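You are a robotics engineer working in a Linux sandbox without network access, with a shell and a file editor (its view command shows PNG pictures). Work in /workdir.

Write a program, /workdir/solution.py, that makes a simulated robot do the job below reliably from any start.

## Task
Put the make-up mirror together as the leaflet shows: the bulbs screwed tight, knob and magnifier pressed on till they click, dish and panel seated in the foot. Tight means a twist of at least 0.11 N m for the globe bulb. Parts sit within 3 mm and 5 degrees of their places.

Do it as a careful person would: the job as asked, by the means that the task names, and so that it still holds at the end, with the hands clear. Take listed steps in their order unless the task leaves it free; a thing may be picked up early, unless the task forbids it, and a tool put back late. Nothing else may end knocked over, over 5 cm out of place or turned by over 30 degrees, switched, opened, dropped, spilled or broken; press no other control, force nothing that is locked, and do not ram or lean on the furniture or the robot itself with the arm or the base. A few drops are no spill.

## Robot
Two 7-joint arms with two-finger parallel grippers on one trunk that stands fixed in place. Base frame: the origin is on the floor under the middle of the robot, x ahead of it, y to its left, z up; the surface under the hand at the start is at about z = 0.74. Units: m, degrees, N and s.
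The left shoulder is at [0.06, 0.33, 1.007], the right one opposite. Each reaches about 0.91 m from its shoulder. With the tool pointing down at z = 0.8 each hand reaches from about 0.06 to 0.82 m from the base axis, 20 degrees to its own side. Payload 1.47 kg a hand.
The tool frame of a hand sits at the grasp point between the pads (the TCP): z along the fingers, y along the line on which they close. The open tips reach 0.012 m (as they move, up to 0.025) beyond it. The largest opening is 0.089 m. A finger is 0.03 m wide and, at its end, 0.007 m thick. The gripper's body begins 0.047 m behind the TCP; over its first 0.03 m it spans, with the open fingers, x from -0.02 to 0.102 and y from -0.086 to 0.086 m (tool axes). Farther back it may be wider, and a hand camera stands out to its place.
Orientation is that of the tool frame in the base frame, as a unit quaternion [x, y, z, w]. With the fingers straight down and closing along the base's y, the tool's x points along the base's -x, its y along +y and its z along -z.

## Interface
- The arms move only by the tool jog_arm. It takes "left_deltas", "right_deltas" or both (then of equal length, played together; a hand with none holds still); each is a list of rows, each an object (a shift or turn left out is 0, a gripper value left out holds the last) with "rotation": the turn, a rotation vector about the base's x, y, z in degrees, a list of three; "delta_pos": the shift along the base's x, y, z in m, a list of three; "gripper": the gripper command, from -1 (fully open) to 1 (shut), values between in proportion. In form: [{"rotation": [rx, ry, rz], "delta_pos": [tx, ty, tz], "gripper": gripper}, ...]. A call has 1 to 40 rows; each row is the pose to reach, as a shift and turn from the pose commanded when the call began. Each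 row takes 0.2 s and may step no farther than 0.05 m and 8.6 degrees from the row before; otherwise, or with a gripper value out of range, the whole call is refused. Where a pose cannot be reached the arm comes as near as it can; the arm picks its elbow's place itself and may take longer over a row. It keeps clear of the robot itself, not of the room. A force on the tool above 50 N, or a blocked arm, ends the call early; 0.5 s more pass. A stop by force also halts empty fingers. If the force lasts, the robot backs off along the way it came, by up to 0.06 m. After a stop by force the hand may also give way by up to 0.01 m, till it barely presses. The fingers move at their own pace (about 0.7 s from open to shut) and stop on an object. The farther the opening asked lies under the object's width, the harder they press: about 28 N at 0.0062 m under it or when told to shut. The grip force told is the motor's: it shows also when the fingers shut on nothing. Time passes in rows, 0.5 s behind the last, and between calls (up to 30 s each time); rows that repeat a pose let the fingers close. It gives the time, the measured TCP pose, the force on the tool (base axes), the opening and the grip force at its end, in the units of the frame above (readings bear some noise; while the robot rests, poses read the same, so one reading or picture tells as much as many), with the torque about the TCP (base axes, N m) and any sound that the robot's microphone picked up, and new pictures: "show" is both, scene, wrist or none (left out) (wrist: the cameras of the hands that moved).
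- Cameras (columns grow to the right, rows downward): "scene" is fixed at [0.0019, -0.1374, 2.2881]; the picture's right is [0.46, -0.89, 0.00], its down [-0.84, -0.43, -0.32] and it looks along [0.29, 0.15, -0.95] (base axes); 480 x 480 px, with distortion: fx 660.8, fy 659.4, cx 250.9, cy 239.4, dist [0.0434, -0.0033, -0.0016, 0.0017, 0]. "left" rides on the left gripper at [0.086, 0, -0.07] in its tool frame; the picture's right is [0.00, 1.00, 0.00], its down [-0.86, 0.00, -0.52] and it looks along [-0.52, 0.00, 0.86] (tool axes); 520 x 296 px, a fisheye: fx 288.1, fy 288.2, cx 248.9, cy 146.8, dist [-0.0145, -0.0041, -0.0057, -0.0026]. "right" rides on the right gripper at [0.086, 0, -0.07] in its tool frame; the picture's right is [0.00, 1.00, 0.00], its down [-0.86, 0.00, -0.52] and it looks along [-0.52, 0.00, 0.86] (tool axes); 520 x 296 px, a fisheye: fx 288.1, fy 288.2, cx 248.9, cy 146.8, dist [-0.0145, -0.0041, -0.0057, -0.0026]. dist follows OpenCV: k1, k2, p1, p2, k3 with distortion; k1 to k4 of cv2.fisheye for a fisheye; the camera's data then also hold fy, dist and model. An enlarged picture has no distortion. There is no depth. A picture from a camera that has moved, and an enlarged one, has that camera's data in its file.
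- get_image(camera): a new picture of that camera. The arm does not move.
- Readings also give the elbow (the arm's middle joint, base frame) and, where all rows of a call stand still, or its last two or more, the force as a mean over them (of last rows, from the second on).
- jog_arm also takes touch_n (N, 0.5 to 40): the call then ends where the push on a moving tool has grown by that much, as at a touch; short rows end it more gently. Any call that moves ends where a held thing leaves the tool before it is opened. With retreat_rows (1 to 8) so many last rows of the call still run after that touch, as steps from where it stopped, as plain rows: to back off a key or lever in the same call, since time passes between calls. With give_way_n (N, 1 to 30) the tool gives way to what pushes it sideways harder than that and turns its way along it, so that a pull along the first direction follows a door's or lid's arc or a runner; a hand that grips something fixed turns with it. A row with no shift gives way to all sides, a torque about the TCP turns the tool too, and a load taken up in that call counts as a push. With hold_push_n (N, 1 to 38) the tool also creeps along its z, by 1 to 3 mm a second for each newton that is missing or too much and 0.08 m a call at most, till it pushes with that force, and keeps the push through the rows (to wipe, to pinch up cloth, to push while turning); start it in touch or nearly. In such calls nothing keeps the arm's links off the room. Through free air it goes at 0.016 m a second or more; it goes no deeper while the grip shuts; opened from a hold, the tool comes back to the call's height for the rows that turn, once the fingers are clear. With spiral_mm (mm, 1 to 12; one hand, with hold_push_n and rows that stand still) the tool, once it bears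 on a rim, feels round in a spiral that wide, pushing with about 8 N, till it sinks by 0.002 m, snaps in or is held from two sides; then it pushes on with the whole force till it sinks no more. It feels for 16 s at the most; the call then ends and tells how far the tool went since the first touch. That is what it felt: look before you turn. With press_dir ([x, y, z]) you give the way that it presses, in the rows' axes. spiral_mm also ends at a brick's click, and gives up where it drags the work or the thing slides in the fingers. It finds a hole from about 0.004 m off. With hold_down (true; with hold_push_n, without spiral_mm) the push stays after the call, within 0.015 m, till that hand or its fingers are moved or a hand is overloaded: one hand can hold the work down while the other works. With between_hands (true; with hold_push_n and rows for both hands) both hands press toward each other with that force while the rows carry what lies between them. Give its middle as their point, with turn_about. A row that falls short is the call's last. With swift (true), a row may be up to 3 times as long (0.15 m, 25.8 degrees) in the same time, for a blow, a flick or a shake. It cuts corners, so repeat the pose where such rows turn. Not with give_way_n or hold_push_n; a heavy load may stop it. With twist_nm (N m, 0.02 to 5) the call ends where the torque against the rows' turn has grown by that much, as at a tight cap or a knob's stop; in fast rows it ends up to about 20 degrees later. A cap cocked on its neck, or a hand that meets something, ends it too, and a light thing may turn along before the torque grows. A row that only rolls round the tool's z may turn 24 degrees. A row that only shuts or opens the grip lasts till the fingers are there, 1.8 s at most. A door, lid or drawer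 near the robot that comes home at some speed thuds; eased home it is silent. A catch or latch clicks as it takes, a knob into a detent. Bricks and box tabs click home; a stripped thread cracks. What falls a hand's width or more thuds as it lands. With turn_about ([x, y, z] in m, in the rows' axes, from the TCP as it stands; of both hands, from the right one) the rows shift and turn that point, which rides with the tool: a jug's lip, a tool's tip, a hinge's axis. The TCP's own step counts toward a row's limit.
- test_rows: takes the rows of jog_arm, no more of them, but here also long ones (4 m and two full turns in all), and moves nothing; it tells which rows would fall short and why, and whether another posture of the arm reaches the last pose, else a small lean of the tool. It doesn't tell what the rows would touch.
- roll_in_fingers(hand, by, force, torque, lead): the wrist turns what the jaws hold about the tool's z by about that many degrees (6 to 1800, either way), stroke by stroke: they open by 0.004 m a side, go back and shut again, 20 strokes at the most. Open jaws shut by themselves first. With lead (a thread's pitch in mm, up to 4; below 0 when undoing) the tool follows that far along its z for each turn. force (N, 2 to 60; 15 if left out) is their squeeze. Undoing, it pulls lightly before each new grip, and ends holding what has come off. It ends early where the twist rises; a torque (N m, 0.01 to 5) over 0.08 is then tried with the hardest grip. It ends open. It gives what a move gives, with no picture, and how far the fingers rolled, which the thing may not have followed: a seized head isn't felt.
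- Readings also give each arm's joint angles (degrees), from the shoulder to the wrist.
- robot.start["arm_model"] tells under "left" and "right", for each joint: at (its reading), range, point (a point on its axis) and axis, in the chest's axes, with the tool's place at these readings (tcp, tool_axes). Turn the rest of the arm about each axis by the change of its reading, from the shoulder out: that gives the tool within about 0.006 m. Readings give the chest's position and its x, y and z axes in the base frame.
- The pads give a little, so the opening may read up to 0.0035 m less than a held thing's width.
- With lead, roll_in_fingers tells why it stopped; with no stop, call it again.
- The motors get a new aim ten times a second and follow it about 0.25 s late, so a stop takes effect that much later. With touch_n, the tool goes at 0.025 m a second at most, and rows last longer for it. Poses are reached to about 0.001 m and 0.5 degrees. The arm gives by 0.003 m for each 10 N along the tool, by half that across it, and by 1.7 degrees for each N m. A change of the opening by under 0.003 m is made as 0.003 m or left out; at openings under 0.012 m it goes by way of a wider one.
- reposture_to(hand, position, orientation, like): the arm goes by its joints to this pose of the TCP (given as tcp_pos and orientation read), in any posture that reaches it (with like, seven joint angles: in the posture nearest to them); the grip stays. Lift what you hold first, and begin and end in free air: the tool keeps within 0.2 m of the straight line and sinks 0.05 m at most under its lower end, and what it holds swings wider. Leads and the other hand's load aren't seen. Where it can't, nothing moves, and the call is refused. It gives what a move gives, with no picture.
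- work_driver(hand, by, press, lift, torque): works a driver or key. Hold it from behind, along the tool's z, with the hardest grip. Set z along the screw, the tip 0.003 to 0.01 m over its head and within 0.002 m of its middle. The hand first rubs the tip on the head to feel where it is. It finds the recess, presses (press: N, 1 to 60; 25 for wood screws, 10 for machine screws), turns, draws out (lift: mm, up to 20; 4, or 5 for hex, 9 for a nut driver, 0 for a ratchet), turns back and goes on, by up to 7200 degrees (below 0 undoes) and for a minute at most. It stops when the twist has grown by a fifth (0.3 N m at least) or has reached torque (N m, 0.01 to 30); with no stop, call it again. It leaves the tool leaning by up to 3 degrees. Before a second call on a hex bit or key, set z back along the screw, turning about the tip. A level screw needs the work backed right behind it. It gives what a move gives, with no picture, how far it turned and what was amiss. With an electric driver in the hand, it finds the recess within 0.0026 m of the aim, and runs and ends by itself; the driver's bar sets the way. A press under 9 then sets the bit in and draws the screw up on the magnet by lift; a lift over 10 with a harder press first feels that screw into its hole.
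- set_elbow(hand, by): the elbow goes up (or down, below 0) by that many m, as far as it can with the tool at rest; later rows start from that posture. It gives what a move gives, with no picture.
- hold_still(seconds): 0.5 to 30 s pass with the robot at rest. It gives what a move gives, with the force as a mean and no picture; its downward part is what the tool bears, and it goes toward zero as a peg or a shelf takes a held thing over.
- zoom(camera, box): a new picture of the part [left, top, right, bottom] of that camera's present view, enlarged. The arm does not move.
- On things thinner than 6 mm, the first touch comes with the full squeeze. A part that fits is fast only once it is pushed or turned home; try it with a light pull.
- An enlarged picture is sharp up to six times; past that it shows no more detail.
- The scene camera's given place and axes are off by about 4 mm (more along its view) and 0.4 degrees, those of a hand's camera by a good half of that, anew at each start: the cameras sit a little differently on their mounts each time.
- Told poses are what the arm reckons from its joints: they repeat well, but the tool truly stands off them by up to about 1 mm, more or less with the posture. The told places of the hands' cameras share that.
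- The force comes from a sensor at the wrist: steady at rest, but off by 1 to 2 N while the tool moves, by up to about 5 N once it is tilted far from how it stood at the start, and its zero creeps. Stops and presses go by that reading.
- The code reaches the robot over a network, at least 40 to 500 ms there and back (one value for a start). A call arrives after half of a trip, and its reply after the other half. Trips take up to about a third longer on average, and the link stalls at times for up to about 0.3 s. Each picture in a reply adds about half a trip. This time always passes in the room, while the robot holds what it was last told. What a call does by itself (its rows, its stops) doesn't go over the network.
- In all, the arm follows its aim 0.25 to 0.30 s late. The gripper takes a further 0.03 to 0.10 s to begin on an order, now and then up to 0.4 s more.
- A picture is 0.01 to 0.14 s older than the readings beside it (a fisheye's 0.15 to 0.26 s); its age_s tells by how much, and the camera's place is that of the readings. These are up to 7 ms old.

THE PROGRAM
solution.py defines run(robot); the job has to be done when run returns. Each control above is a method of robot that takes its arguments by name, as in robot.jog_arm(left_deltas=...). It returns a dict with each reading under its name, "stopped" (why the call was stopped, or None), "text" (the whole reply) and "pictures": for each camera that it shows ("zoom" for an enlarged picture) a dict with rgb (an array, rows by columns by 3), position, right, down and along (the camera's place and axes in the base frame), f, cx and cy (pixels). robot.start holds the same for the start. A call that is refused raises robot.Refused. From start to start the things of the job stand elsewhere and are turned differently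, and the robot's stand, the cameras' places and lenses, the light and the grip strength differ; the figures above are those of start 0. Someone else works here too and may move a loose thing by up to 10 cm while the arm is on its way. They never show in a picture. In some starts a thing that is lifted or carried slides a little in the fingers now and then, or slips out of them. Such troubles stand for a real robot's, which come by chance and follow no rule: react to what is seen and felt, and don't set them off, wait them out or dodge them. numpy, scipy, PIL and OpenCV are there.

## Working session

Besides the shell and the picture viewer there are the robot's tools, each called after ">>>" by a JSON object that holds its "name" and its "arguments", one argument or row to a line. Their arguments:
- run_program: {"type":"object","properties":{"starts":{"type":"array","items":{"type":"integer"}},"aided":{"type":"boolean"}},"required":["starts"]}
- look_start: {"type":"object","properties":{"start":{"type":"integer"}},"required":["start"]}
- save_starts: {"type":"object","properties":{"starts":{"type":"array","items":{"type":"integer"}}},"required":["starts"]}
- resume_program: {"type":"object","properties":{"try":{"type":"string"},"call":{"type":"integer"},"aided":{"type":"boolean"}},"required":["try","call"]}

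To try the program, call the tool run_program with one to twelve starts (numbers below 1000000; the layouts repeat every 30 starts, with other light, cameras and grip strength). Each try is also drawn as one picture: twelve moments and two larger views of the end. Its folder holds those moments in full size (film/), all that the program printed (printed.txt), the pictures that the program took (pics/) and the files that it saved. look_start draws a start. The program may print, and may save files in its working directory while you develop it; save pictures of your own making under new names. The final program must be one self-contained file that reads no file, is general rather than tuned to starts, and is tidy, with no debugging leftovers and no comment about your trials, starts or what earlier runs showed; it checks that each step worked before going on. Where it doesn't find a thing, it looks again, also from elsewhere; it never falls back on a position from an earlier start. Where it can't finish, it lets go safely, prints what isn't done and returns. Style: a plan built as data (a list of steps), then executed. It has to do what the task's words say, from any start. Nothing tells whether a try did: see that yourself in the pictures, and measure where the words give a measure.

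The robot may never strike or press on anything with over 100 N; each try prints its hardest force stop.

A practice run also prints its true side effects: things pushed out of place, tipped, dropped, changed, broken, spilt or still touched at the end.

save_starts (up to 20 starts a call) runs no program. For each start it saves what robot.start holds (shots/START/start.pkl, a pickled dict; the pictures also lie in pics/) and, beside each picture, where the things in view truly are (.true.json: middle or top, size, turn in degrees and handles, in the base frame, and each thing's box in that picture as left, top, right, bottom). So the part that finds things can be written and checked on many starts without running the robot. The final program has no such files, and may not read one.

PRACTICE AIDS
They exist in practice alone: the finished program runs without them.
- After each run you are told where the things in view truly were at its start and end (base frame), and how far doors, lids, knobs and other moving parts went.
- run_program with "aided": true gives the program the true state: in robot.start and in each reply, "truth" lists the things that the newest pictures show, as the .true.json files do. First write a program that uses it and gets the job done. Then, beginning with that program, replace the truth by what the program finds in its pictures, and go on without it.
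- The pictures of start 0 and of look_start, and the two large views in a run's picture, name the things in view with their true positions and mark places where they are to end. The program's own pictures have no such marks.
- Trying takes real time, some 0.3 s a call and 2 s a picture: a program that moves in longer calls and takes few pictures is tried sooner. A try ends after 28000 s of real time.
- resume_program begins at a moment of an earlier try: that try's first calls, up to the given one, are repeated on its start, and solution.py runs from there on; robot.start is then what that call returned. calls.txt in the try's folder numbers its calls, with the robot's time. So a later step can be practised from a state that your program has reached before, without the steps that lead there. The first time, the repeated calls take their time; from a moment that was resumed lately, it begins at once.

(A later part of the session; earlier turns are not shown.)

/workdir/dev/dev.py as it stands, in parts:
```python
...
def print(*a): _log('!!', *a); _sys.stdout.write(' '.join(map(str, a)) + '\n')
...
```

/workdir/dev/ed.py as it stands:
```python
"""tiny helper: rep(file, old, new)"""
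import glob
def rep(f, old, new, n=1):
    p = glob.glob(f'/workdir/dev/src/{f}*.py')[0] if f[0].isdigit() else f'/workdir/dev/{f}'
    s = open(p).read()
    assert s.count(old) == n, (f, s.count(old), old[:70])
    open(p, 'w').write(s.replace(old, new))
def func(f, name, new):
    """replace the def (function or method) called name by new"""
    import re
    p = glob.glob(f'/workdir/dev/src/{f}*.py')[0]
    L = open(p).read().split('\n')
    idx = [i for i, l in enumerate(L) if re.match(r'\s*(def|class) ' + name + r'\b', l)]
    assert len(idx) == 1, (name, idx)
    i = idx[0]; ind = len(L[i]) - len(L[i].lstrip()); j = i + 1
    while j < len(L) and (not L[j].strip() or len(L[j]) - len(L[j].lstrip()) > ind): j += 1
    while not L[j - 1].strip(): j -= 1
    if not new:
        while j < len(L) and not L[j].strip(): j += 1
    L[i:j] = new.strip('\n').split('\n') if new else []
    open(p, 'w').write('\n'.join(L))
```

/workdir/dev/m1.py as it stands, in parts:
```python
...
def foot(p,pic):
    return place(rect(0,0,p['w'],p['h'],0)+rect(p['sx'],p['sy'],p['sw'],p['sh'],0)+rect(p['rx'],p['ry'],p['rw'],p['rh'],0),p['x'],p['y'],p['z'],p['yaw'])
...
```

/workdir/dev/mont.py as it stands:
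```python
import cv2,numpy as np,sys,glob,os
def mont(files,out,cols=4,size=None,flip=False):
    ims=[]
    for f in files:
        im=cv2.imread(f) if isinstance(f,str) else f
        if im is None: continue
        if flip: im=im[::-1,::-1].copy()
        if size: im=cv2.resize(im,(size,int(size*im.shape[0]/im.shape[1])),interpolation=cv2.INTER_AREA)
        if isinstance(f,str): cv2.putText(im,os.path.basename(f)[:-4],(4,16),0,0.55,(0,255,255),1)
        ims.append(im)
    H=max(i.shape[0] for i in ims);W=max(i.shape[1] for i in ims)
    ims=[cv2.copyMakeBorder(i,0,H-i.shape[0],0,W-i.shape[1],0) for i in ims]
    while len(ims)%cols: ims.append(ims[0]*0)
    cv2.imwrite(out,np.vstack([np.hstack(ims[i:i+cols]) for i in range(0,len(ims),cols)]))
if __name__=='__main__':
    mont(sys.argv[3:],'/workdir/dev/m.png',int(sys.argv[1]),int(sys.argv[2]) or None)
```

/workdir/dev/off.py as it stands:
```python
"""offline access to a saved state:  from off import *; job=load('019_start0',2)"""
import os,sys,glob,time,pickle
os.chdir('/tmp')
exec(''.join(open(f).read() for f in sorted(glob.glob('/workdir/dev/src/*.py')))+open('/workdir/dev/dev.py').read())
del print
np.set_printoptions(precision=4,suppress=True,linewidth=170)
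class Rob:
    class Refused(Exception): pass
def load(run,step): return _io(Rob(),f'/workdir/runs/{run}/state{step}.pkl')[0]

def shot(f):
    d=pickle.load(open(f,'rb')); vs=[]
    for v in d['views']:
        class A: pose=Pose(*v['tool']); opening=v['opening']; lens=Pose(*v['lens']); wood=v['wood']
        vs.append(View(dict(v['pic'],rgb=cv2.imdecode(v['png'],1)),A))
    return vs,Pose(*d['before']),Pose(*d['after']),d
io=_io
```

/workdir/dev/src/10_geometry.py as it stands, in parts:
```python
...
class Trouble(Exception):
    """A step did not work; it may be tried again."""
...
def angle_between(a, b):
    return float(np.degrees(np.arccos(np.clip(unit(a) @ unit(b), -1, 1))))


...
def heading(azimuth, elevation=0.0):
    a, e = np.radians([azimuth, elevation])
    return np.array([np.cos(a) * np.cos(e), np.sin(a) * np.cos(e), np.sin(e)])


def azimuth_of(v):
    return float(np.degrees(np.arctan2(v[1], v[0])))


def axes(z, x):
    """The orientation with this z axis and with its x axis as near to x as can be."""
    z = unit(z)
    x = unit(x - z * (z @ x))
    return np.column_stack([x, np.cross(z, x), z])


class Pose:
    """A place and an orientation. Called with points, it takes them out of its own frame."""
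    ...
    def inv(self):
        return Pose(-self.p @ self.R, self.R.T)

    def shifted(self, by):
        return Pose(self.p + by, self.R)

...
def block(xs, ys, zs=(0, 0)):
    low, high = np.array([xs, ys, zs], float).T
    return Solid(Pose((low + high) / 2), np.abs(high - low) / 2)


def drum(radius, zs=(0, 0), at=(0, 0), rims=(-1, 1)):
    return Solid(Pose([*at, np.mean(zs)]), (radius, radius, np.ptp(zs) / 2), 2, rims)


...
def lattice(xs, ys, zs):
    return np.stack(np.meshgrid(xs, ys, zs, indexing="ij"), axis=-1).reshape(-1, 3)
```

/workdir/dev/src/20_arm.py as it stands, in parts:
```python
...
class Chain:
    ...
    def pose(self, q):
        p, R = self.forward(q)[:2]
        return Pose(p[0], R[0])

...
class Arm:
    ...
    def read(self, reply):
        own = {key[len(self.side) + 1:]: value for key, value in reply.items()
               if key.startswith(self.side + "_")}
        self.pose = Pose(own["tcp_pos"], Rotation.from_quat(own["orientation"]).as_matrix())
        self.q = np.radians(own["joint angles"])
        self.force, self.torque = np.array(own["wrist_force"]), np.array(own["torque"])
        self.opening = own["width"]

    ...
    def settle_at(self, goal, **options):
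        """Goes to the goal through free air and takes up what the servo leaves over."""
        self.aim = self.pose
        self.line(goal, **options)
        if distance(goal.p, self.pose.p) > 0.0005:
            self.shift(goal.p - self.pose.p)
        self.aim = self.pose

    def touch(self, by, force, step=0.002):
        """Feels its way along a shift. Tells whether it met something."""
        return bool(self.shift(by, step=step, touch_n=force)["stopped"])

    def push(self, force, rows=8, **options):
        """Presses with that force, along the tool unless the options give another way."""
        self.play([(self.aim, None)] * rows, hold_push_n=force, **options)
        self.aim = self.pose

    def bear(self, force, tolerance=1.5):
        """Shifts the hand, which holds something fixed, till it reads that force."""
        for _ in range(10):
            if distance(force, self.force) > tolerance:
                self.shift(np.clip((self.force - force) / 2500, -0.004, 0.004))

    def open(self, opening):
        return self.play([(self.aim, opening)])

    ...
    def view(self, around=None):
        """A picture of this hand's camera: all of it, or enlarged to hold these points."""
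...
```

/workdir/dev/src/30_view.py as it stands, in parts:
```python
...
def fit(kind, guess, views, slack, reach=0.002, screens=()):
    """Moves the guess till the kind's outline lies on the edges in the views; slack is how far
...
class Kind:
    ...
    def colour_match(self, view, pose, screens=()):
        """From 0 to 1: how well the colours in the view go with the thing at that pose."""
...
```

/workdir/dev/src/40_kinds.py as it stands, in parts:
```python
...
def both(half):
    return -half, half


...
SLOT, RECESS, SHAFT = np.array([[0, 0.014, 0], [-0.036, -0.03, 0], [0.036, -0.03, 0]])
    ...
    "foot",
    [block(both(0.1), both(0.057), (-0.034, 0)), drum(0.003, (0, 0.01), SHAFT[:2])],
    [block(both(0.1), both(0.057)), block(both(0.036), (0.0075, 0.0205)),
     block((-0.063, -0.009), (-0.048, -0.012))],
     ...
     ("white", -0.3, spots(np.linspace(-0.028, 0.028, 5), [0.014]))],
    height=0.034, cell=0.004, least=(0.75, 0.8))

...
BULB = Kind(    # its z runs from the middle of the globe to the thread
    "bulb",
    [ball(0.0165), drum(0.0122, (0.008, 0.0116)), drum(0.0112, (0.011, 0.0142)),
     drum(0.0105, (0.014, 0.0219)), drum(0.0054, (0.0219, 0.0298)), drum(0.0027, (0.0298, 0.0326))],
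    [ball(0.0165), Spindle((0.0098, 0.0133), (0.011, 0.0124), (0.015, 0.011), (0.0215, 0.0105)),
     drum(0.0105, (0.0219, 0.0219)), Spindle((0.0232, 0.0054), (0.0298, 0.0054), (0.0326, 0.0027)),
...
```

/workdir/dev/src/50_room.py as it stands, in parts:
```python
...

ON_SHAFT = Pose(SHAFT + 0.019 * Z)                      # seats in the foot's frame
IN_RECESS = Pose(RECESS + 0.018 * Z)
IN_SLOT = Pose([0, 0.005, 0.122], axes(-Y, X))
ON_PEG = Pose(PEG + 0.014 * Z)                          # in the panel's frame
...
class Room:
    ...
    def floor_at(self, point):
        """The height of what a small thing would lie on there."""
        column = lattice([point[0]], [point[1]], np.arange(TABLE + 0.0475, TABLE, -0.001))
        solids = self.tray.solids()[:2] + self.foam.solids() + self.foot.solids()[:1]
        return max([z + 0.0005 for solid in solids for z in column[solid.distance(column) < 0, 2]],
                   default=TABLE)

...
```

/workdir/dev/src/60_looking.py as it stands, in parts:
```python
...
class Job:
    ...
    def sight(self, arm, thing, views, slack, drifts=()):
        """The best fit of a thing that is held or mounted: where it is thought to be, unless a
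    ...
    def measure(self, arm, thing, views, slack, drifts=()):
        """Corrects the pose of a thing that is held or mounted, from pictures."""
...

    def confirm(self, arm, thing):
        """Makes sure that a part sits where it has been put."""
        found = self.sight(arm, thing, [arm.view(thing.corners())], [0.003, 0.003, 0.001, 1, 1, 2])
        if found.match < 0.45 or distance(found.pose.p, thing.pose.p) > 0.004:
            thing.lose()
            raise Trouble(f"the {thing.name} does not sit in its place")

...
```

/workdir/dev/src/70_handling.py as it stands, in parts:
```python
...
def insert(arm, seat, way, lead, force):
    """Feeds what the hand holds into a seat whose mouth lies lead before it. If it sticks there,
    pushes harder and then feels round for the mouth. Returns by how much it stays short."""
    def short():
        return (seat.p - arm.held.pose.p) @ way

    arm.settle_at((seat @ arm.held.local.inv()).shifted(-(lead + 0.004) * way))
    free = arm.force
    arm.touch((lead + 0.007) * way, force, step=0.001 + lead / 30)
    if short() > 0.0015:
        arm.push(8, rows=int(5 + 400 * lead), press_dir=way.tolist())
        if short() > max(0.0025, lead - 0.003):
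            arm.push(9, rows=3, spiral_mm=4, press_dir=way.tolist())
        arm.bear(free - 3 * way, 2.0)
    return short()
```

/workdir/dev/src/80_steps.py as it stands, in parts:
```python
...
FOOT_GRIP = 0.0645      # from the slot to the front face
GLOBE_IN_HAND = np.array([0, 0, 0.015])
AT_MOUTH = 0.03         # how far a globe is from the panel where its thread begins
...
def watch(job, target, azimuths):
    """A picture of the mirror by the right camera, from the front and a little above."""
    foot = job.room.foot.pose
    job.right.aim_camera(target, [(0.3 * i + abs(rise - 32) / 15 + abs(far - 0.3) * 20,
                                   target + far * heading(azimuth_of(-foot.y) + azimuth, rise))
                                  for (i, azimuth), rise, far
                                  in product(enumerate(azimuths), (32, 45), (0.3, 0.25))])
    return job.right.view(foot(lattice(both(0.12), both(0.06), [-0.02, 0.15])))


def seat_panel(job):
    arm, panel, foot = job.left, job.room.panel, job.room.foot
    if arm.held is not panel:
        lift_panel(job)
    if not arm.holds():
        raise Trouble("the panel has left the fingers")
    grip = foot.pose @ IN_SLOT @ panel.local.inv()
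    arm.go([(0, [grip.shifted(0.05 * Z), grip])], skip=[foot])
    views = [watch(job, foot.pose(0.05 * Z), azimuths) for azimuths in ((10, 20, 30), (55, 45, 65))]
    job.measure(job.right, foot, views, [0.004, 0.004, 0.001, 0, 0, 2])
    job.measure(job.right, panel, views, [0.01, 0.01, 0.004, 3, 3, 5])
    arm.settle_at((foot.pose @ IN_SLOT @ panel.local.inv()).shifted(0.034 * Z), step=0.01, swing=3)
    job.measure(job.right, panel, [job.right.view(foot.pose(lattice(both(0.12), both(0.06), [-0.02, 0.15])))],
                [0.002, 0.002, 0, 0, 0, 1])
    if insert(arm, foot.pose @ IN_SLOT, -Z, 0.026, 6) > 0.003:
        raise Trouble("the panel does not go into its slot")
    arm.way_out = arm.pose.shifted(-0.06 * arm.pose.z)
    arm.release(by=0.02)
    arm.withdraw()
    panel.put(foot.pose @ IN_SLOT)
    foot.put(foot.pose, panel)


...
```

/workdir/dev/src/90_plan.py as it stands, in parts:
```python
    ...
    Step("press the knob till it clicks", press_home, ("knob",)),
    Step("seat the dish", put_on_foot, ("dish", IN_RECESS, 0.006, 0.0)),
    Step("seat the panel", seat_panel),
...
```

```bash
cd /workdir/dev; python3 - <<'EOF'
from ed import *
rep('40','[block(both(0.1), both(0.057), (-0.034, 0)), drum(0.003, (0, 0.01), SHAFT[:2])]','[block(both(0.1), both(0.057), (-0.035, 0)), drum(0.003, (0, 0.009), SHAFT[:2])]')
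rep('40','height=0.034, cell=0.004','height=0.035, cell=0.004')
rep('40','block(both(0.036), (0.0075, 0.0205))','block(both(0.0357), (0.0075, 0.0205))')
rep('50','SHAFT + 0.019 * Z','SHAFT + 0.018 * Z')
rep('50','RECESS + 0.018 * Z','RECESS + 0.017 * Z')
rep('50','[0, 0.005, 0.122]','[0, 0.005, 0.121]')
rep('90','IN_RECESS, 0.006, 0.0','IN_RECESS, 0.007, 0.0')
rep('80','-Z, 0.026, 6)','-Z, 0.027, 6)')
rep('60','''    def confirm(self, arm, thing):''','''    def align(self, arm, thing, view):
        """Shifts a view's camera till the thing shows where it is thought to be, so that whatever
        is measured in this view is right against that thing."""
        found = self.sight(arm, thing, [view], [0.003, 0.003, 0.003, 0.3, 0.3, 1])
        if found.match < 0.5:
            raise Trouble(f"the {thing.name} is not seen clearly")
        view.camera = thing.pose @ found.pose.inv() @ view.camera
        return view

    def confirm(self, arm, thing):''')
rep('80','''    job.measure(job.right, panel, views, [0.01, 0.01, 0.004, 3, 3, 5])
''','''    job.measure(job.right, panel, [job.align(job.right, foot, view) for view in views],
                [0.01, 0.01, 0.004, 3, 3, 5])
''')
rep('80','''    job.measure(job.right, panel, [job.right.view(foot.pose(lattice(both(0.12), both(0.06), [-0.02, 0.15])))],
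                [0.002, 0.002, 0, 0, 0, 1])
''','''    view = job.align(job.right, foot, job.right.view(foot.pose(ROUND_FOOT)))
    job.measure(job.right, panel, [view], [0.002, 0.002, 0, 0, 0, 1])
''')
rep('80','job.right.view(foot(lattice(both(0.12), both(0.06), [-0.02, 0.15])))','job.right.view(foot(ROUND_FOOT))')
rep('80','GLOBE_IN_HAND = np','ROUND_FOOT = lattice(both(0.12), both(0.06), [-0.02, 0.15])     # the frame for its pictures\nGLOBE_IN_HAND = np')
rep('70','''    arm.settle_at((seat @ arm.held.local.inv()).shifted(-(lead + 0.004) * way))
    free = arm.force
    arm.touch((lead + 0.007) * way, force, step=0.001 + lead / 30)
    if short() > 0.0015:
        arm.push(8, rows=int(5 + 400 * lead), press_dir=way.tolist())
        if short() > max(0.0025, lead - 0.003):
            arm.push(9, rows=3, spiral_mm=4, press_dir=way.tolist())
        arm.bear(free - 3 * way, 2.0)
    return short()''','''    def feed():
        arm.touch((short() + 0.003) * way, force, step=0.001 + lead / 30)

    arm.settle_at((seat @ arm.held.local.inv()).shifted(-(lead + 0.004) * way))
    free = arm.force
    feed()
    if short() > 0.0015:
        arm.push(8, rows=int(5 + 400 * lead), press_dir=way.tolist())
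        if short() > max(0.0025, 0.6 * lead):
            arm.push(9, rows=3, spiral_mm=4, press_dir=way.tolist())
        arm.bear(free - 3 * way, 2.0)
        if short() > 0.004:
            feed()
    return short()''')
EOF
sed -n '/== step 1 /,/== step 2/p' ../runs/029_start15/log.txt | cut -c1-200 | head -40; echo; grep -n '!!' ../runs/029_start18/log.txt; n=$(grep -n 'stopped at 0.0000' ../runs/029_start18/log.txt | cut -d: -f1); sed -n "$((n-22)),$((n+50))p" ../runs/029_start18/log.txt | cut -c1-200
```

```text
== step 1 stand the foot facing the robot at call 31 31s real 40
   .32 39s r rep [0.3306 -0.2500 1.0802] w0.0888 F [0.2 -0.2 0.4] Tz-0.00 [-3 -39 13 131 8 88 -128] 
   .33 40s l jog [0.4635 0.2369 1.0876] w0.0701 F [-0.3 0.1 -0.9] Tz-0.01 j7 -166 
   .34 44s l rep [0.3657 0.1592 0.8502] w0.0701 F [0.1 0.1 -0.3] Tz-0.00 [27 -12 2 151 0 41 36] 
  look  #36 foot [0.3612 0.1821 0.7740] d [-1.3 -1.1 0.0] rot [-0.0 0.0 0.2] m [0.94 0.94] seen [0.95]
   .37 51s l jog [0.3635 0.1573 0.8043] w0.0701 F [0.0 0.2 -0.2] Tz-0.01 j7 37 {'touch_n': 5}
  look  #39 foot [0.3616 0.1823 0.7740] d [0.4 0.2 0.0] rot [0.0 -0.0 0.0] m [0.90 0.90] seen [0.88]
   .40 53s l jog [0.3646 0.1576 0.8055] w0.0701 F [-0.1 0.0 -0.1] Tz0.00 j7 36 
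   .41 56s l jog [0.3658 0.1577 0.7869] w0.0701 F [-0.3 0.2 0.8] Tz-0.02 j7 37 {'touch_n': 5} STOP
!! stand the foot facing the robot: the fingers met something on their way to the foot
   .43 59s l jog [0.3649 0.1586 0.8500] w0.0701 F [0.4 0.0 -0.1] Tz-0.01 j7 36 
   .44 66s r rep [0.3306 -0.2498 1.0802] w0.0888 F [0.2 0.2 0.4] Tz-0.01 [-6 -40 15 131 10 88 5] 
   .45 67s l rep [0.3648 0.1584 0.8500] w0.0701 F [0.1 -0.1 -0.2] Tz-0.00 [27 -12 3 151 1 41 36] 
  look  #47 foot [0.3613 0.1822 0.7740] d [-0.3 -0.1 -0.0] rot [-0.0 0.0 -0.1] m [0.95 0.95] seen [0.95]
   .48 74s l jog [0.3644 0.1571 0.8051] w0.0701 F [-0.2 -0.1 -0.2] Tz-0.00 j7 37 {'touch_n': 5}
  look  #50 foot [0.3614 0.1821 0.7740] d [0.1 -0.1 0.0] rot [0.0 -0.0 0.0] m [0.90 0.90] seen [0.88]
   .51 76s l jog [0.3643 0.1572 0.8050] w0.0701 F [0.0 0.1 -0.1] Tz0.00 j7 37 
   .52 78s l jog [0.3655 0.1577 0.7867] w0.0704 F [-0.1 0.6 2.8] Tz-0.00 j7 37 {'touch_n': 5}
   .53 80s l jog [0.3659 0.1583 0.7877] w0.0648 F [0.7 2.7 5.2] Tz-0.24 j7 38 
   .54 81s l jog [0.3663 0.1585 0.8028] w0.0648 F [-0.7 -0.3 -9.4] Tz-0.00 j7 38 
   .55 87s l jog [0.4432 0.1629 0.8014] w0.0648 F [0.1 0.1 -9.8] Tz0.01 j7 -45 
   .56 88s l jog [0.4432 0.1631 0.7935] w0.0648 F [-0.2 -0.2 -9.4] Tz-0.00 j7 -45 
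   .57 91s l jog [0.4424 0.1625 0.7878] w0.0648 F [-0.3 -0.1 -9.1] Tz-0.00 j7 -45 {'touch_n': 8} STOP
   .58 92s l jog [0.4440 0.1628 0.7884] w0.0704 F [0.1 0.1 -0.1] Tz-0.00 j7 -46 
   .59 94s l jog [0.4420 0.1625 0.8671] w0.0704 F [-0.2 0.0 -0.1] Tz0.00 j7 -46 
  look  #61 foot [0.4660 0.1724 0.7740] d [1.0 0.4 0.0] rot [0.0 0.0 0.6] m [0.96 0.96] seen [0.95]
   .62 97s l rep [0.3298 0.4999 1.0798] w0.0704 F [0.2 -0.2 -0.2] Tz-0.00 [-31 -31 -1 127 -1 84 -31] 
== step 2 put the knob on its shaft at call 62 97s real 106

105:!! seat the dish: the dish does not go into its place
541:!! screw in bulb 5: the fingers stopped at 0.0000 m, not at 0.033 m
564:!! screw in bulb 5: the bulb lies otherwise than it did
607:!! screw in bulb 5: the bulb lies otherwise than it did
1058:!! The mirror is put together.
   .538 932s r jog [0.4975 0.0287 0.8958] w0.0400 F [-0.1 0.0 -0.5] Tz-0.01 j7 150 
   .539 934s r jog [0.4970 0.0286 0.8960] w0.0400 F [-0.1 0.6 -0.9] Tz-0.01 j7 -6 
   .540 935s r jog [0.4969 0.0286 0.8956] w0.0328 F [-0.3 0.5 -0.6] Tz0.06 j7 -6 
   .541 936s r jog [0.4970 0.0286 0.8955] w0.0328 F [-0.2 0.3 -0.7] Tz0.17 j7 -5 {'twist_nm': 0.08} stopped in row 2 (right hand): the torque grew by the amount asked; the commanded pose is now the me
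   .542 937s r jog [0.4970 0.0286 0.8956] w0.0328 F [-0.1 0.8 -0.7] Tz-0.20 j7 -4 
   .543 938s r jog [0.4970 0.0286 0.8956] w0.0396 F [-0.2 0.5 -0.7] Tz-0.01 j7 -3 
   .544 939s r jog [0.4476 0.0286 0.8960] w0.0396 F [-0.1 0.1 -0.6] Tz-0.00 j7 -3 
  tight after 1067
== step 11 screw in bulb 5 at call 544 939s real 1223
  rate aim_camera 96 options cost 0.8 0.2s [0.69 -0.60 -0.42] [0.20 -0.39 0.90]
   .545 942s r rep [0.4118 -0.0653 0.9560] w0.0396 F [-0.1 0.3 -0.7] Tz-0.01 [65 -2 1 157 -112 81 -6] 
   .546 945s r rep [0.6070 -0.2417 0.8465] w0.0396 F [-0.1 0.8 -0.6] Tz0.00 [29 24 -2 124 -94 57 154] 
  look  #549 bulb [0.6907 -0.3061 0.7565] d [-1.7 1.1 -0.0] rot [0.54 0.84 0.03] m [0.75 0.72 0.75 0.85 0.86 0.85] seen [1.00]
   .550 952s r rep [0.5759 -0.2934 0.9014] w0.0396 F [0.3 0.4 -0.5] Tz0.03 [7 18 -10 105 20 66 94] 
   .551 953s r rep [0.6749 -0.3307 0.8372] w0.0396 F [0.7 0.6 -0.6] Tz0.02 [1 31 -13 105 68 49 64] 
   .552 954s r jog [0.6749 -0.3305 0.8372] w0.0464 F [0.0 0.3 -0.8] Tz0.01 j7 64 
   .553 959s r jog [0.6823 -0.3197 0.8043] w0.0464 F [0.2 0.6 -0.7] Tz0.01 j7 61 {'touch_n': 5}
  look  #555 bulb [0.6907 -0.3061 0.7568] d [-0.0 0.1 0.3] rot [0.53 0.85 0.03] m [0.83 0.83 0.57 0.72 0.72 0.72] seen [1.00]
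   .556 961s r jog [0.6823 -0.3197 0.8040] w0.0464 F [0.2 0.6 -0.6] Tz0.01 j7 61 
   .557 962s r jog [0.6813 -0.3199 0.8052] w0.0464 F [-0.1 0.5 -0.6] Tz0.02 j7 61 
   .558 966s r jog [0.6879 -0.3107 0.7771] w0.0464 F [0.0 0.6 -0.6] Tz0.01 j7 59 {'touch_n': 5}
   .559 967s r jog [0.6881 -0.3103 0.7772] w0.0000 F [0.0 0.7 -0.7] Tz0.01 j7 60 
!! screw in bulb 5: the fingers stopped at 0.0000 m, not at 0.033 m
   .561 970s r jog [0.6756 -0.3310 0.8369] w0.0000 F [0.3 0.5 -0.7] Tz0.01 j7 64 
   .562 972s r rep [0.5784 -0.3063 1.0500] w0.0000 F [0.1 0.3 -0.6] Tz0.02 [3 -17 -1 141 -9 12 10] 
  look  #565 bulb [0.7501 -0.2423 0.7565] d [-4.2 -2.6 -0.0] rot [0.99 0.13 -0.05] m [0.75 0.75 0.75 0.75 0.71 0.71] seen [1.00]
  stock 1s wall -0.533 bulb [0.750 -0.242 0.756] 8
   .566 975s l jog [0.5460 0.1144 1.0067] w0.0180 F [-0.7 0.5 3.0] Tz-0.01 j7 114 
   .567 976s l jog [0.5457 0.1144 1.0067] w0.0180 F [-0.4 0.6 5.2] Tz0.01 j7 114 
  rate aim_camera 48 options cost 1.0 0.2s [0.06 0.66 -0.75] [-0.96 -0.16 -0.22]
   .568 980s r rep [0.4583 -0.0197 0.9914] w0.0000 F [0.3 0.5 -0.6] Tz0.01 [23 -7 4 130 53 45 157] 
  rate aim_camera 48 options cost 1.2 0.2s [0.43 0.24 -0.87] [-0.90 0.11 -0.42]
   .571 985s r rep [0.4144 -0.0129 1.0395] w0.0000 F [0.6 0.4 -0.2] Tz0.02 [32 -15 5 127 15 50 26] 
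   .572 989s r rep [0.3921 0.0780 0.9997] w0.0000 F [0.2 0.6 -0.4] Tz0.03 [47 -7 6 129 -21 32 -107] 
  measure  #574 panel [0.5375 0.1141 0.8967] d [2.3 -0.2 0.7] rot [-0.0 0.2 0.2] m [0.78 0.79 0.79 0.37 0.25] seen [0.60]
  rate aim_camera 96 options cost 0.9 0.1s [0.47 -0.21 -0.86] [0.63 0.76 0.16]
   .575 993s r rep [0.5088 -0.0923 1.0130] w0.0000 F [0.1 0.7 -0.3] Tz0.03 [32 -10 0 130 -23 36 -64] 
   .576 995s r rep [0.7103 -0.1860 0.8791] w0.0000 F [-0.3 0.9 -0.9] Tz0.03 [16 30 -0 100 -38 32 -2] 
  look  #579 magnifier [0.6931 -0.1630 0.7540] d [-2.8 0.2 0.0] rot [0.00 0.00 1.00] m [0.89 0.89] seen [1.00]
  look  #580 bulb [0.7498 -0.2429 0.7565] d [-0.3 -0.5 0.0] rot [0.93 -0.37 -0.02] m [0.70 0.71 0.70 0.64 0.85 0.87] seen [1.00]
   .581 1000s r rep [0.6654 -0.1942 0.9003] w0.0000 F [-0.3 0.7 -0.5] Tz0.01 [21 21 -1 112 -70 36 65] 
   .582 1002s r rep [0.7098 -0.2264 0.8303] w0.0000 F [-0.1 0.6 -0.6] Tz0.01 [15 33 -0 108 -112 34 138] 
   .583 1003s r jog [0.7096 -0.2264 0.8304] w0.0472 F [-0.1 0.7 -0.6] Tz0.00 j7 138 
   .584 1008s r jog [0.7254 -0.2341 0.7999] w0.0472 F [-0.2 0.5 -0.6] Tz0.02 j7 140 {'touch_n': 5}
  look  #586 bulb [0.7503 -0.2420 0.7578] d [0.5 0.8 1.3] rot [0.98 0.03 -0.21] m [0.64 0.65 0.70 0.48 0.50 0.55] seen [1.00]
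!! screw in bulb 5: the bulb lies otherwise than it did
   .588 1012s r jog [0.7099 -0.2267 0.8303] w0.0472 F [0.2 0.7 -0.9] Tz0.01 j7 137 
  rate aim_camera 48 options cost 0.9 0.2s [0.03 0.78 -0.63] [-1.00 0.02 -0.02]
   .589 1016s r rep [0.4821 -0.1194 0.9754] w0.0472 F [0.2 0.4 -1.0] Tz0.01 [-1 6 4 121 -123 -43 15] 
   .590 1017s r rep [0.4627 -0.0289 0.9831] w0.0472 F [-0.1 0.6 -0.7] Tz0.00 [10 21 1 107 -118 -58 -27] 
  rate aim_camera 48 options cost 1.0 0.2s [0.39 0.61 -0.69] [-0.89 0.45 -0.11]
   .593 1020s r rep [0.4024 0.0303 0.9871] w0.0472 F [0.2 0.6 -0.8] Tz0.01 [24 -3 6 129 -118 -23 2] 
  measure  #595 panel [0.5374 0.1137 0.8970] d [-0.0 -0.4 0.4] rot [-0.1 0.1 -0.1] m [0.78 0.78 0.78 0.26 0.30] seen [0.56]
  rate aim_camera 96 options cost 1.6 0.2s [0.38 0.23 -0.90] [0.67 -0.74 0.10]
   .596 1025s r rep [0.5515 -0.2792 1.1024] w0.0472 F [-0.1 0.5 -0.9] Tz0.03 [5 -22 1 131 -2 36 12] 
   .597 1027s r rep [0.7230 -0.3000 0.8826] w0.0472 F [-0.1 0.7 -1.1] Tz0.02 [1 29 -1 100 27 30 26] 
  look  #600 magnifier [0.6938 -0.1610 0.7540] d [0.8 1.9 -0.0] rot [0.00 -0.00 1.00] m [0.80 0.21 0.80] seen [1.00]
  look  #601 bulb [0.7510 -0.2415 0.7565] d [0.8 0.5 -1.3] rot [0.93 0.37 0.09] m [0.75 0.75 0.75 0.43 0.61 0.70] seen [1.00]
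   .602 1033s r rep [0.7170 -0.2545 0.8336] w0.0472 F [-0.2 0.5 -0.6] Tz0.02 [-7 38 2 113 -49 -27 27] 
   .603 1037s r jog [0.7321 -0.2497 0.8027] w0.0472 F [0.2 0.6 -0.8] Tz0.01 j7 24 {'touch_n': 5}
  look  #605 bulb [0.7511 -0.2427 0.7582] d [0.1 -1.2 1.7] rot [0.92 0.37 0.11] m [0.67 0.67 0.69 0.59 0.59 0.50] seen [1.00]
   .606 1040s r jog [0.7308 -0.2499 0.8039] w0.0472 F [-0.2 0.6 -0.8] Tz0.01 j7 24 
   .607 1040s r jog [0.7320 -0.2507 0.8041] w0.0472 F [0.1 0.4 -0.9] Tz0.01 j7 25 
   .608 1044s r jog [0.7427 -0.2458 0.7770] w0.0472 F [0.0 0.3 -0.6] Tz0.01 j7 23 {'touch_n': 5}
   .609 1045s r jog [0.7426 -0.2458 0.7773] w0.0332 F [0.0 0.5 -0.8] Tz0.02 j7 23 
   .610 1046s r jog [0.7429 -0.2464 0.7973] w0.0332 F [0.0 0.6 -0.6] Tz0.01 j7 24 
   .611 1048s r jog [0.7174 -0.2544 0.8345] w0.0332 F [0.2 0.6 -0.6] Tz0.02 j7 26 
  measure  #613 bulb [0.7255 -0.2506 0.8088] d [-5.1 -0.3 3.8] rot [0.92 0.20 -0.33] m [0.40 0.40 0.42 0.36 0.55 0.36] seen [0.93]
  rate stand_up 144 options cost 3.2 1.0s [-0.06 0.37 -0.93] [0.53 -0.77 -0.35]
   .614 1052s r rep [0.7149 -0.3043 0.8648] w0.0332 F [-0.4 0.5 -1.1] Tz0.03 [1 28 1 107 -7 20 34] 
   .615 1054s r rep [0.6111 -0.1712 0.8389] w0.0332 F [-0.1 0.7 -0.8] Tz0.02 [9 29 0 102 28 53 48] 
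  measure  #617 tray [0.5403 -0.1648 0.7570] d [-0.4 1.5 0.0] rot [0.0 0.0 -0.3] m [0.78 0.77] seen [0.75]
  measure  #618 bulb [0.6047 -0.1553 0.8241] d [3.1 -0.3 -2.7] rot [0.07 -0.34 -0.94] m [0.55 0.53 0.49 0.28 0.55 0.60] seen [0.95]
```

```bash
cd /workdir/runs/029_start18; ls v0549* v0555* v0586* v0605* v0613* v0618*; sed -n '618,650p' log.txt | cut -c1-200; cd /workdir/dev; python3 mont.py 3 400 ../runs/029_start18/v0555*1.jpg ../runs/029_start18/v0580*.jpg ../runs/029_start18/v0586*1.jpg ../runs/029_start18/v0605*1.jpg ../runs/029_start18/v0613* ../runs/029_start18/v0618*
```

```text
v0549_look_bulb0.jpg
v0555_look_bulb0.jpg
v0555_look_bulb1.jpg
v0586_look_bulb0.jpg
v0586_look_bulb1.jpg
v0605_look_bulb0.jpg
v0605_look_bulb1.jpg
v0613_measure_bulb0.jpg
v0618_measure_bulb0.jpg
   .644 1112s r rep [0.4965 -0.0326 1.0720] w0.0467 F [-0.1 0.8 -0.7] Tz0.04 [42 -3 -6 108 -5 59 -139] 
   .645 1113s r rep [0.5556 -0.1491 0.9053] w0.0467 F [0.6 0.3 -1.0] Tz0.03 [16 11 2 115 7 49 -166] 
  look  #648 bulb [0.6033 -0.1336 0.7735] d [2.2 -0.8 -0.0] rot [0.14 -0.99 0.03] m [0.73 0.74 0.73 0.88 0.88 0.88] seen [1.00]
  rate take 19 options cost inf 0.7s
  rate take 19 options cost inf 0.8s
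  rate aim_camera 96 options cost 0.4 0.1s [0.20 0.47 -0.86] [-0.76 0.63 0.17]
   .649 1118s r rep [0.5469 -0.1747 0.8957] w0.0467 F [-0.1 1.1 -0.7] Tz0.03 [9 5 2 130 47 36 -164] 
  look  #652 magnifier [0.6953 -0.1639 0.7540] d [1.5 -2.8 0.0] rot [-0.00 0.00 1.00] m [0.88 0.23 0.88] seen [1.00]
  look  #653 bulb [0.6028 -0.1342 0.7735] d [-0.5 -0.6 -0.0] rot [0.14 -0.99 0.04] m [0.72 0.72 0.72 0.87 0.85 0.85] seen [1.00]
  rate take 480 options cost 1.4 0.3s [0.00 -0.00 -1.00] [-0.14 0.99 -0.00]
   .654 1123s r rep [0.6033 -0.1376 0.8537] w0.0467 F [-0.1 0.9 -0.9] Tz0.03 [19 27 0 100 -0 53 -78] 
   .655 1127s r jog [0.6028 -0.1368 0.8189] w0.0467 F [-0.2 1.2 -0.5] Tz0.02 j7 -78 {'touch_n': 5}
  look  #657 bulb [0.6019 -0.1342 0.7745] d [-0.9 -0.0 1.0] rot [0.17 -0.99 0.01] m [0.74 0.73 0.73 0.78 0.78 0.78] seen [1.00]
   .658 1130s r jog [0.6025 -0.1369 0.8205] w0.0467 F [0.0 1.0 -0.6] Tz0.03 j7 -78 
   .659 1131s r jog [0.6018 -0.1382 0.8193] w0.0467 F [-0.1 0.8 -0.6] Tz0.03 j7 -78 
   .660 1134s r jog [0.6032 -0.1369 0.7901] w0.0467 F [-0.1 1.1 -0.7] Tz0.03 j7 -78 {'touch_n': 5}
   .661 1136s r jog [0.6032 -0.1369 0.7906] w0.0316 F [-0.2 0.9 1.9] Tz0.03 j7 -78 
   .662 1137s r jog [0.6026 -0.1365 0.8102] w0.0316 F [0.0 1.0 -0.9] Tz0.03 j7 -78 
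   .663 1138s r jog [0.6034 -0.1371 0.8545] w0.0316 F [-0.2 1.2 -1.0] Tz0.03 j7 -78 
  measure  #665 bulb [0.6025 -0.1340 0.8381] d [0.4 -0.3 0.1] rot [0.15 -0.99 -0.03] m [0.81 0.82 0.82 0.33 0.82 0.82] seen [0.85]
  rate lay_down 383 options cost 0.8 0.6s [0.00 -0.03 -1.00] [-0.16 0.99 -0.03]
   .666 1144s r rep [0.6021 -0.3968 0.8151] w0.0316 F [0.1 0.9 -0.9] Tz0.04 [-7 25 1 110 -3 44 -104] 
   .667 1146s r jog [0.6000 -0.3978 0.7782] w0.0316 F [0.0 1.4 -0.7] Tz0.03 j7 -104 
   .668 1146s r jog [0.6009 -0.3976 0.7807] w0.0316 F [0.0 0.8 -0.9] Tz0.03 j7 -104 
   .669 1149s r jog [0.6006 -0.3976 0.7730] w0.0316 F [0.1 1.0 -0.5] Tz0.03 j7 -103 {'touch_n': 2.5} STOP
   .670 1150s r jog [0.6006 -0.3976 0.7730] w0.0416 F [0.2 1.0 -0.6] Tz0.03 j7 -103 
   .671 1152s r jog [0.6014 -0.3976 0.8134] w0.0416 F [-0.2 1.1 -0.7] Tz0.04 j7 -104 
  rate aim_camera 96 options cost 0.4 0.1s [-0.29 -0.22 -0.93] [-0.69 0.72 0.04]
   .672 1153s r rep [0.5243 -0.2671 0.8846] w0.0416 F [0.0 1.2 -0.6] Tz0.02 [11 20 1 104 -10 76 -118] 
  look  #675 bulb [0.5100 -0.3260 0.7565] d [-0.9 -0.5 -0.0] rot [0.98 0.19 0.03] m [0.69 0.69 0.69 0.76 0.75 0.75] seen [1.00]
  rate take 47 options cost 4.9 1.5s [0.79 0.15 -0.59] [0.58 0.11 0.81]
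   .676 1158s r rep [0.5647 -0.3336 0.9922] w0.0416 F [-0.2 0.7 -1.1] Tz0.04 [7 -6 -6 126 -8 43 -68] 
   .677 1162s r rep [0.4721 -0.3333 0.8327] w0.0416 F [-0.3 1.1 -0.6] Tz0.02 [-1 20 -15 168 -27 -62 2] 
```

View /workdir/dev/m.png

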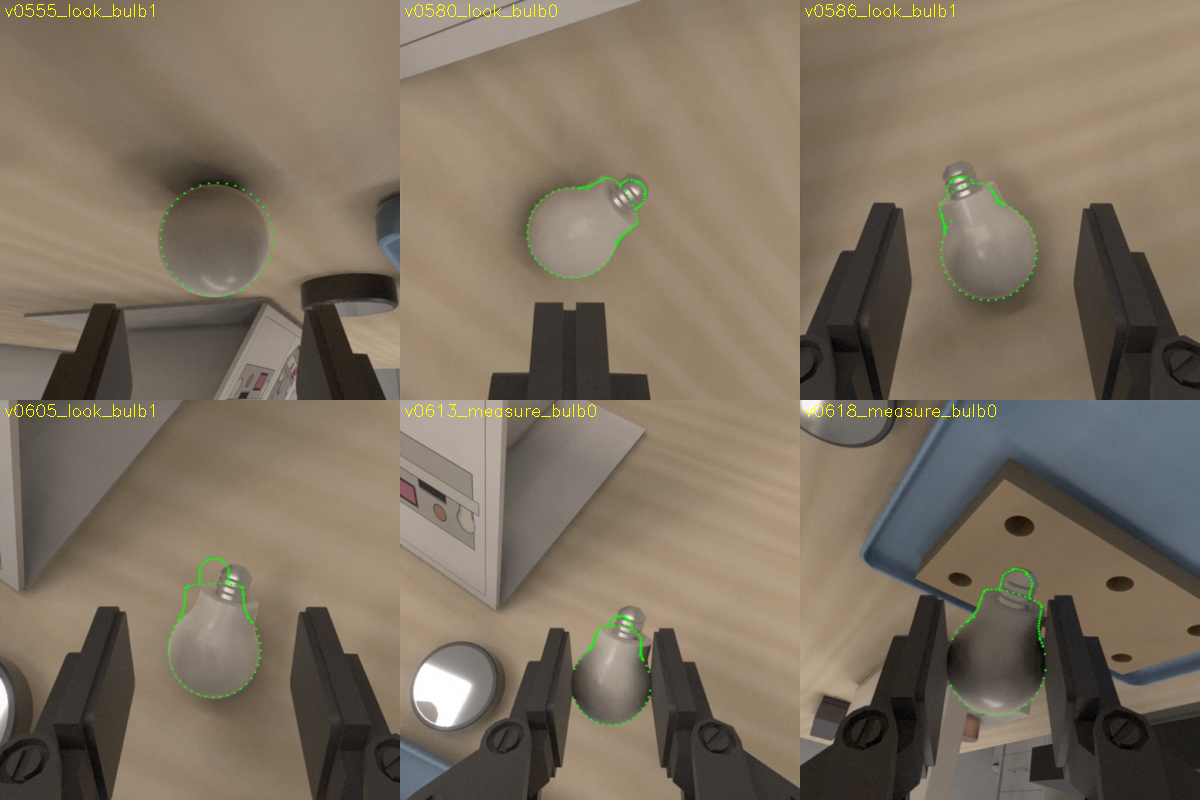

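```bash
cd /workdir/dev; cat > t27.py <<'EOF'
from off import *
import re
for d in sorted(glob.glob('/workdir/runs/02[789]*')):
    L=open(d+'/log.txt').read().split('\n'); prev=None
    for i,l in enumerate(L):
        m=re.match(r'  (look|measure) +#(\d+) bulb',l)
        if not m: continue
        if m[1]=='measure' and prev=='look':
            D=pickle.load(open(f'{d}/p{int(m[2]):04d}_measure_bulb.pkl','rb')); T=Pose(*D['views'][0]['tool']).inv(); b=T@Pose(*D['before']); a=T@Pose(*D['after'])
            if angle_between(b.z,Z)>18 or abs(b.p[0])>0.002: print(d[14:],m[2],(b.p*1000).round(1),round(angle_between(b.z,Z)),'d',((a.p-b.p)*1000).round(1),round(angle_between(a.z,b.z)),l.split(' m ')[1][:6])
        prev=m[1]
EOF
python3 t27.py
```

```text
027_start1 420 [-9.3  0.  18.2] 39 d [-3.  -0.2  2.7] 1 [0.92 
027_start1 519 [-9.   0.  18.7] 43 d [ 0.9 -0.7  0.6] 4 [0.81 
027_start1 663 [-9.1 -0.  19. ] 44 d [-0.7 -0.4  1. ] 1 [0.83 
027_start3 430 [ 8.9  0.  19.2] 58 d [-0.8  0.3  0.6] 0 [0.82 
027_start4 405 [-8.8  0.  18. ] 23 d [-1.5  0.6  1.8] 2 [0.62 
027_start4 505 [-9.7 -0.  18.3] 39 d [-1.3  0.7  1.8] 1 [0.88 
027_start4 647 [-8.4  0.  18.6] 46 d [-2.5  0.2  2.8] 2 [0.84 
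027_start6 519 [-8.8  0.  17.9] 44 d [-2.1 -0.2  2.4] 2 [0.86 
027_start6 673 [-9.5 -0.  19.2] 38 d [-1.4  0.1  1.4] 1 [0.68 
028_start10 523 [-8.3  0.  19.3] 73 d [-1.6 -0.3  0.8] 2 [0.84 
028_start11 546 [-9.1  0.  18.9] 44 d [-1.2  0.3  1.2] 1 [0.84 
028_start11 715 [-8.6  0.  17.4] 10 d [-0.3 -0.2  0.9] 0 [0.81 
028_start12 527 [-8.5  0.  18.5] 43 d [ 0.  -0.   0.7] 2 [0.63 
028_start12 710 [ 9.  -0.  18.6] 90 d [-0.5  0.  -0.3] 2 [0.79 
028_start12 750 [-9.3 -0.  18. ] 44 d [-1.7  0.1  2.6] 2 [0.84 
028_start2 506 [-9.2  0.  17.8] 29 d [-1.9 -0.4  1.7] 2 [0.90 
028_start2 689 [-9.8  0.  19.2] 19 d [-1.4  0.1  1.9] 1 [0.81 
028_start3 448 [ 9.4  0.  18.2] 50 d [-0.5 -0.1  0.3] 0 [0.88 
028_start3 562 [-9.3  0.  18.1] 37 d [-1.1 -0.1  1.3] 2 [0.88 
028_start8 628 [-9.2  0.  17.9] 44 d [-1.4  0.3  1.3] 1 [0.90 
028_start9 422 [-9.3 -0.  19.1] 79 d [-0.9  0.1  0.6] 0 [0.88 
028_start9 446 [-9.  -0.  18.6] 51 d [-0.6  0.7  0.5] 2 [0.91 
028_start9 552 [-9.   0.  18.7] 37 d [-1.3  0.1  1.7] 1 [0.89 
028_start9 726 [-9.2 -0.  18.7] 29 d [-2.5  0.2  2. ] 2 [0.75 
029_start10 554 [-3.7 -0.  20.8] 91 d [-1.2  0.2  1.8] 0 [0.72 
029_start10 576 [-9.8 -0.  18.3] 37 d [-2.2  0.3  0.9] 5 [0.89 
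029_start10 733 [-9.2  0.  18.5] 28 d [-2.5  0.2  1.4] 2 [0.68 
029_start13 521 [-8.7  0.  18.2] 42 d [-1.3 -0.4  1.5] 2 [0.86 
029_start13 668 [-9.  -0.  18.8] 37 d [-2.  -0.6  2.3] 1 [0.77 
029_start15 522 [ 3.5  0.  21.4] 93 d [-0.8  0.3  1.6] 2 [0.88 
029_start15 545 [-8.4 -0.  19.2] 37 d [-0.8  0.2  1.2] 1 [0.87 
029_start15 716 [ 9.1 -0.  18.5] 50 d [-1.   0.4  0.9] 0 [0.86 
029_start16 489 [-8.5  0.  18.9] 82 d [-1.6  0.   1.2] 1 [0.84 
029_start16 513 [-8.7  0.  18.2] 39 d [-1.8 -0.3  1.5] 2 [0.87 
029_start16 618 [-9.6 -0.  18.7] 45 d [-0.9  0.2  1.4] 1 [0.88 
029_start16 784 [-9.  -0.  18.4] 18 d [-3.4  0.3  2.7] 5 [0.72 
029_start17 681 [-8.6  0.  18.6] 37 d [ 0.1 -0.2  1. ] 1 [0.88 
029_start18 453 [-9.3  0.  18.3] 31 d [-1.5 -0.   1.5] 1 [0.84 
029_start18 613 [-8.9  0.  19.2] 46 d [-5.1 -0.3  3.8] 27 [0.40 
029_start18 665 [ 2.8  0.  16.1] 90 d [ 0.4 -0.3  0.1] 2 [0.81 
029_start18 689 [-8.7  0.  18.9] 37 d [-2.4 -0.3  1.5] 2 [0.90 
029_start18 857 [-9.6  0.  19.2] 37 d [-2.4 -0.2  3.1] 2 [0.66 
029_start19 507 [-9.4 -0.  18.1] 35 d [-1.4 -0.7  0.6] 1 [0.88 
029_start19 667 [ 9.3 -0.  18.5] 51 d [-2.6 -0.1  2.3] 0 [0.86 
029_start3 486 [ 9.5  0.  19.6] 50 d [-0.8  0.1  0.1] 0 [0.89 
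029_start3 588 [-9.4 -0.  19. ] 29 d [-2.2  0.3  2. ] 2 [0.90 
029_start3 759 [ 2.5  0.  21.2] 90 d [-1.8 -0.2  1.5] 2 [0.81 
029_start3 782 [-8.4  0.  18. ] 44 d [-1.4  0.2  1.1] 2 [0.88 
```

```bash
cd /workdir/dev; cat > t28.py <<'EOF'
from off import *
from off import _fit0 as fit
import re,random
def rises(f,job):
    vs,b,a,d=shot(f); middle=a.p; out={}
    for rise in (0,-19,-50,25,50,80):
        if middle[2] + 0.0325 * heading(0, rise)[2] > job.room.floor_at(middle) - 0.003:
            around = [Pose(middle, axes(heading(az, rise), heading(az + 90))) for az in range(0, 360, 12)]
            around.sort(key=lambda pose: -sum(BULB.colour_match(v, pose) for v in vs))
            F=max((fit(BULB,g,vs,[0.002, 0.002, 0.002, 8, 8, 0],0.002) for g in around[:5]),key=lambda f:f.evidence)
            out[rise]=f'{rise}:{F.evidence:.0f}/{F.match:.2f}@{azimuth_of(F.pose.z):.0f},{90-angle_between(F.pose.z,Z):.0f}'
    print(f[14:-14],len(vs),'  '.join(out.values()),flush=True)
job=load('029_start18',11)
for c in (549,555,565,580,586,601,605): rises(f'/workdir/runs/029_start18/p{c:04d}_look_bulb.pkl',job)
random.seed(1); fs=sorted(glob.glob('/workdir/runs/029*/p*_look_bulb.pkl')); random.shuffle(fs); n=0
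for f in fs:
    D=pickle.load(open(f,'rb'))
    if D['after'][0][2]<0.775 and n<30: n+=1; rises(f,load(f.split('/')[3],1))
EOF
python3 t28.py
```

```text
029_start18/p0549 1 0:43/0.86@58,2  -19:43/0.85@58,2  25:43/0.86@58,2  50:1/0.45@95,45  80:-13/0.33@156,77
029_start18/p0555 2 0:39/0.72@58,2  -19:37/0.71@58,2  25:37/0.67@61,6  50:-14/0.39@84,50  80:-32/0.31@164,74
029_start18/p0565 1 0:26/0.71@8,-3  -19:16/0.63@12,-19  25:48/0.85@3,31  50:26/0.66@-2,54  80:0/0.45@-8,76
029_start18/p0580 1 0:33/0.76@-12,10  -19:14/0.61@-32,-15  25:33/0.72@2,29  50:-11/0.35@107,42  80:-17/0.29@80,76
029_start18/p0586 2 0:16/0.53@-13,9  -19:8/0.49@-25,-18  25:54/0.67@3,31  50:4/0.46@7,53  80:-26/0.33@30,80
029_start18/p0601 1 0:26/0.70@22,5  -19:14/0.73@70,-34  25:40/0.79@4,30  50:11/0.55@-18,49  80:-13/0.33@-64,75
029_start18/p0605 2 0:30/0.59@22,6  -19:18/0.54@9,-19  25:67/0.73@3,31  50:17/0.52@0,53  80:-25/0.33@-64,74
029_start15/p0024 1 0:57/0.90@4,3  -19:57/0.90@4,3  25:34/0.73@-0,29  50:12/0.55@-5,46  80:-10/0.36@55,82
029_start7/p0115 1 0:-21/0.24@-154,4  -19:-31/0.13@168,-9  25:-25/0.25@154,40  50:-29/0.21@171,29  80:-28/0.20@-162,71
029_start3/p0580 2 0:78/0.83@-18,1  -19:81/0.85@-18,1  25:82/0.85@-18,1  50:-5/0.43@-14,54  80:-27/0.32@39,77
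029_start3/p0112 1 0:43/0.88@95,2  -19:32/0.80@102,-11  25:44/0.88@95,2  50:32/0.72@68,44  80:-3/0.42@30,87
029_start3/p0774 2 0:86/0.86@51,1  -19:86/0.86@51,1  25:86/0.86@51,1  50:5/0.47@50,45  80:-28/0.32@-54,76
029_start15/p0066 1 0:50/0.86@4,1  -19:17/0.82@157,-35  25:14/0.58@-1,22  50:3/0.48@19,50  80:-9/0.37@1,77
029_start10/p0535 1 0:37/0.83@-116,-22  -19:38/0.84@-116,-22  25:12/0.55@-153,34  50:-8/0.38@141,48  80:-13/0.33@110,82
029_start7/p0120 1 0:52/0.86@104,-0  -19:50/0.86@104,1  25:26/0.67@110,29  50:9/0.53@120,47  80:-10/0.36@17,78
029_start18/p0439 1 0:37/0.79@-28,2  -19:22/0.69@-51,-24  25:20/0.61@-8,24  50:-1/0.44@9,41  80:-14/0.32@67,73
029_start18/p0850 2 0:45/0.67@-80,0  -19:33/0.61@-81,-2  25:1/0.46@-52,34  50:-8/0.42@-77,49  80:-39/0.27@-4,85
029_start15/p0703 1 0:40/0.82@33,2  -19:24/0.70@15,-23  25:40/0.82@33,2  50:-6/0.40@61,51  80:-15/0.31@121,77
029_start10/p0725 2 0:38/0.64@-53,-0  -19:43/0.66@-53,-1  25:0/0.45@-33,26  50:-21/0.36@-48,51  80:-36/0.28@-3,77
029_start3/p0025 1 0:-20/0.25@-40,-3  -19:-6/0.34@-31,-32  25:43/0.80@97,2  50:0/0.45@130,40  80:-30/0.17@-148,74
029_start15/p0532 1 0:44/0.86@4,2  -19:30/0.75@16,-14  25:47/0.87@4,3  50:-1/0.44@-36,43  80:-18/0.29@-107,75
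029_start10/p0564 1 0:37/0.82@-117,-18  -19:37/0.82@-121,-23  25:29/0.69@-87,24  50:-11/0.36@-7,48  80:-15/0.31@-31,77
029_start10/p0536 1 0:32/0.75@-98,2  -19:22/0.67@-84,-17  25:19/0.61@-119,27  50:-4/0.41@-139,43  80:-20/0.26@175,76
029_start18/p0445 2 0:78/0.83@-29,1  -19:77/0.82@-29,1  25:77/0.82@-29,1  50:-5/0.43@-20,51  80:-28/0.32@63,74
029_start13/p0495 1 0:36/0.75@-161,0  -19:32/0.76@-159,-18  25:19/0.60@-162,27  50:4/0.49@-166,47  80:-9/0.36@29,80
029_start3/p0575 1 0:39/0.81@-18,2  -19:29/0.76@-34,-24  25:36/0.74@-17,3  50:-1/0.44@25,41  80:-16/0.30@88,79
029_start3/p0033 1 0:17/0.62@92,-8  -19:30/0.74@94,-4  25:50/0.85@97,2  50:11/0.54@115,40  80:-29/0.19@129,78
029_start17/p0668 1 0:27/0.71@166,2  -19:16/0.62@-171,-24  25:22/0.63@145,29  50:-8/0.37@64,43  80:-14/0.32@70,76
029_start16/p0026 1 0:50/0.86@-157,8  -19:9/0.59@21,-24  25:7/0.51@-157,28  50:-6/0.40@167,48  80:-14/0.32@129,81
029_start18/p0657 2 0:66/0.78@-80,0  -19:30/0.62@-75,-5  25:16/0.52@-102,29  50:-17/0.38@-93,47  80:-18/0.37@130,82
029_start3/p0751 2 0:72/0.82@96,0  -19:72/0.82@96,0  25:27/0.58@105,13  50:-6/0.42@122,51  80:-25/0.34@-155,77
029_start15/p0514 2 0:79/0.86@5,-0  -19:78/0.85@5,-0  25:29/0.58@18,19  50:-4/0.43@8,42  80:-32/0.31@110,76
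029_start19/p0093 1 0:51/0.86@-80,-0  -19:32/0.75@-82,-6  25:29/0.69@-66,29  50:-1/0.44@-65,52  80:-12/0.34@-12,80
029_start3/p0769 1 0:42/0.85@50,2  -19:27/0.72@62,-14  25:46/0.83@49,3  50:4/0.49@24,52  80:-17/0.29@-50,75
029_start7/p0026 1 0:-18/0.30@-89,-6  -19:-10/0.35@-58,-13  25:-21/0.25@-126,34  50:-19/0.28@-124,52  80:-29/0.18@-148,79
029_start7/p0047 1 0:45/0.83@104,1  -19:37/0.81@97,-25  25:29/0.70@111,25  50:1/0.46@116,43  80:-5/0.40@61,80
029_start16/p0776 2 0:70/0.82@-112,-21  -19:70/0.82@-112,-21  25:-10/0.41@-83,22  50:-21/0.36@-104,53  80:-34/0.29@-33,76
```

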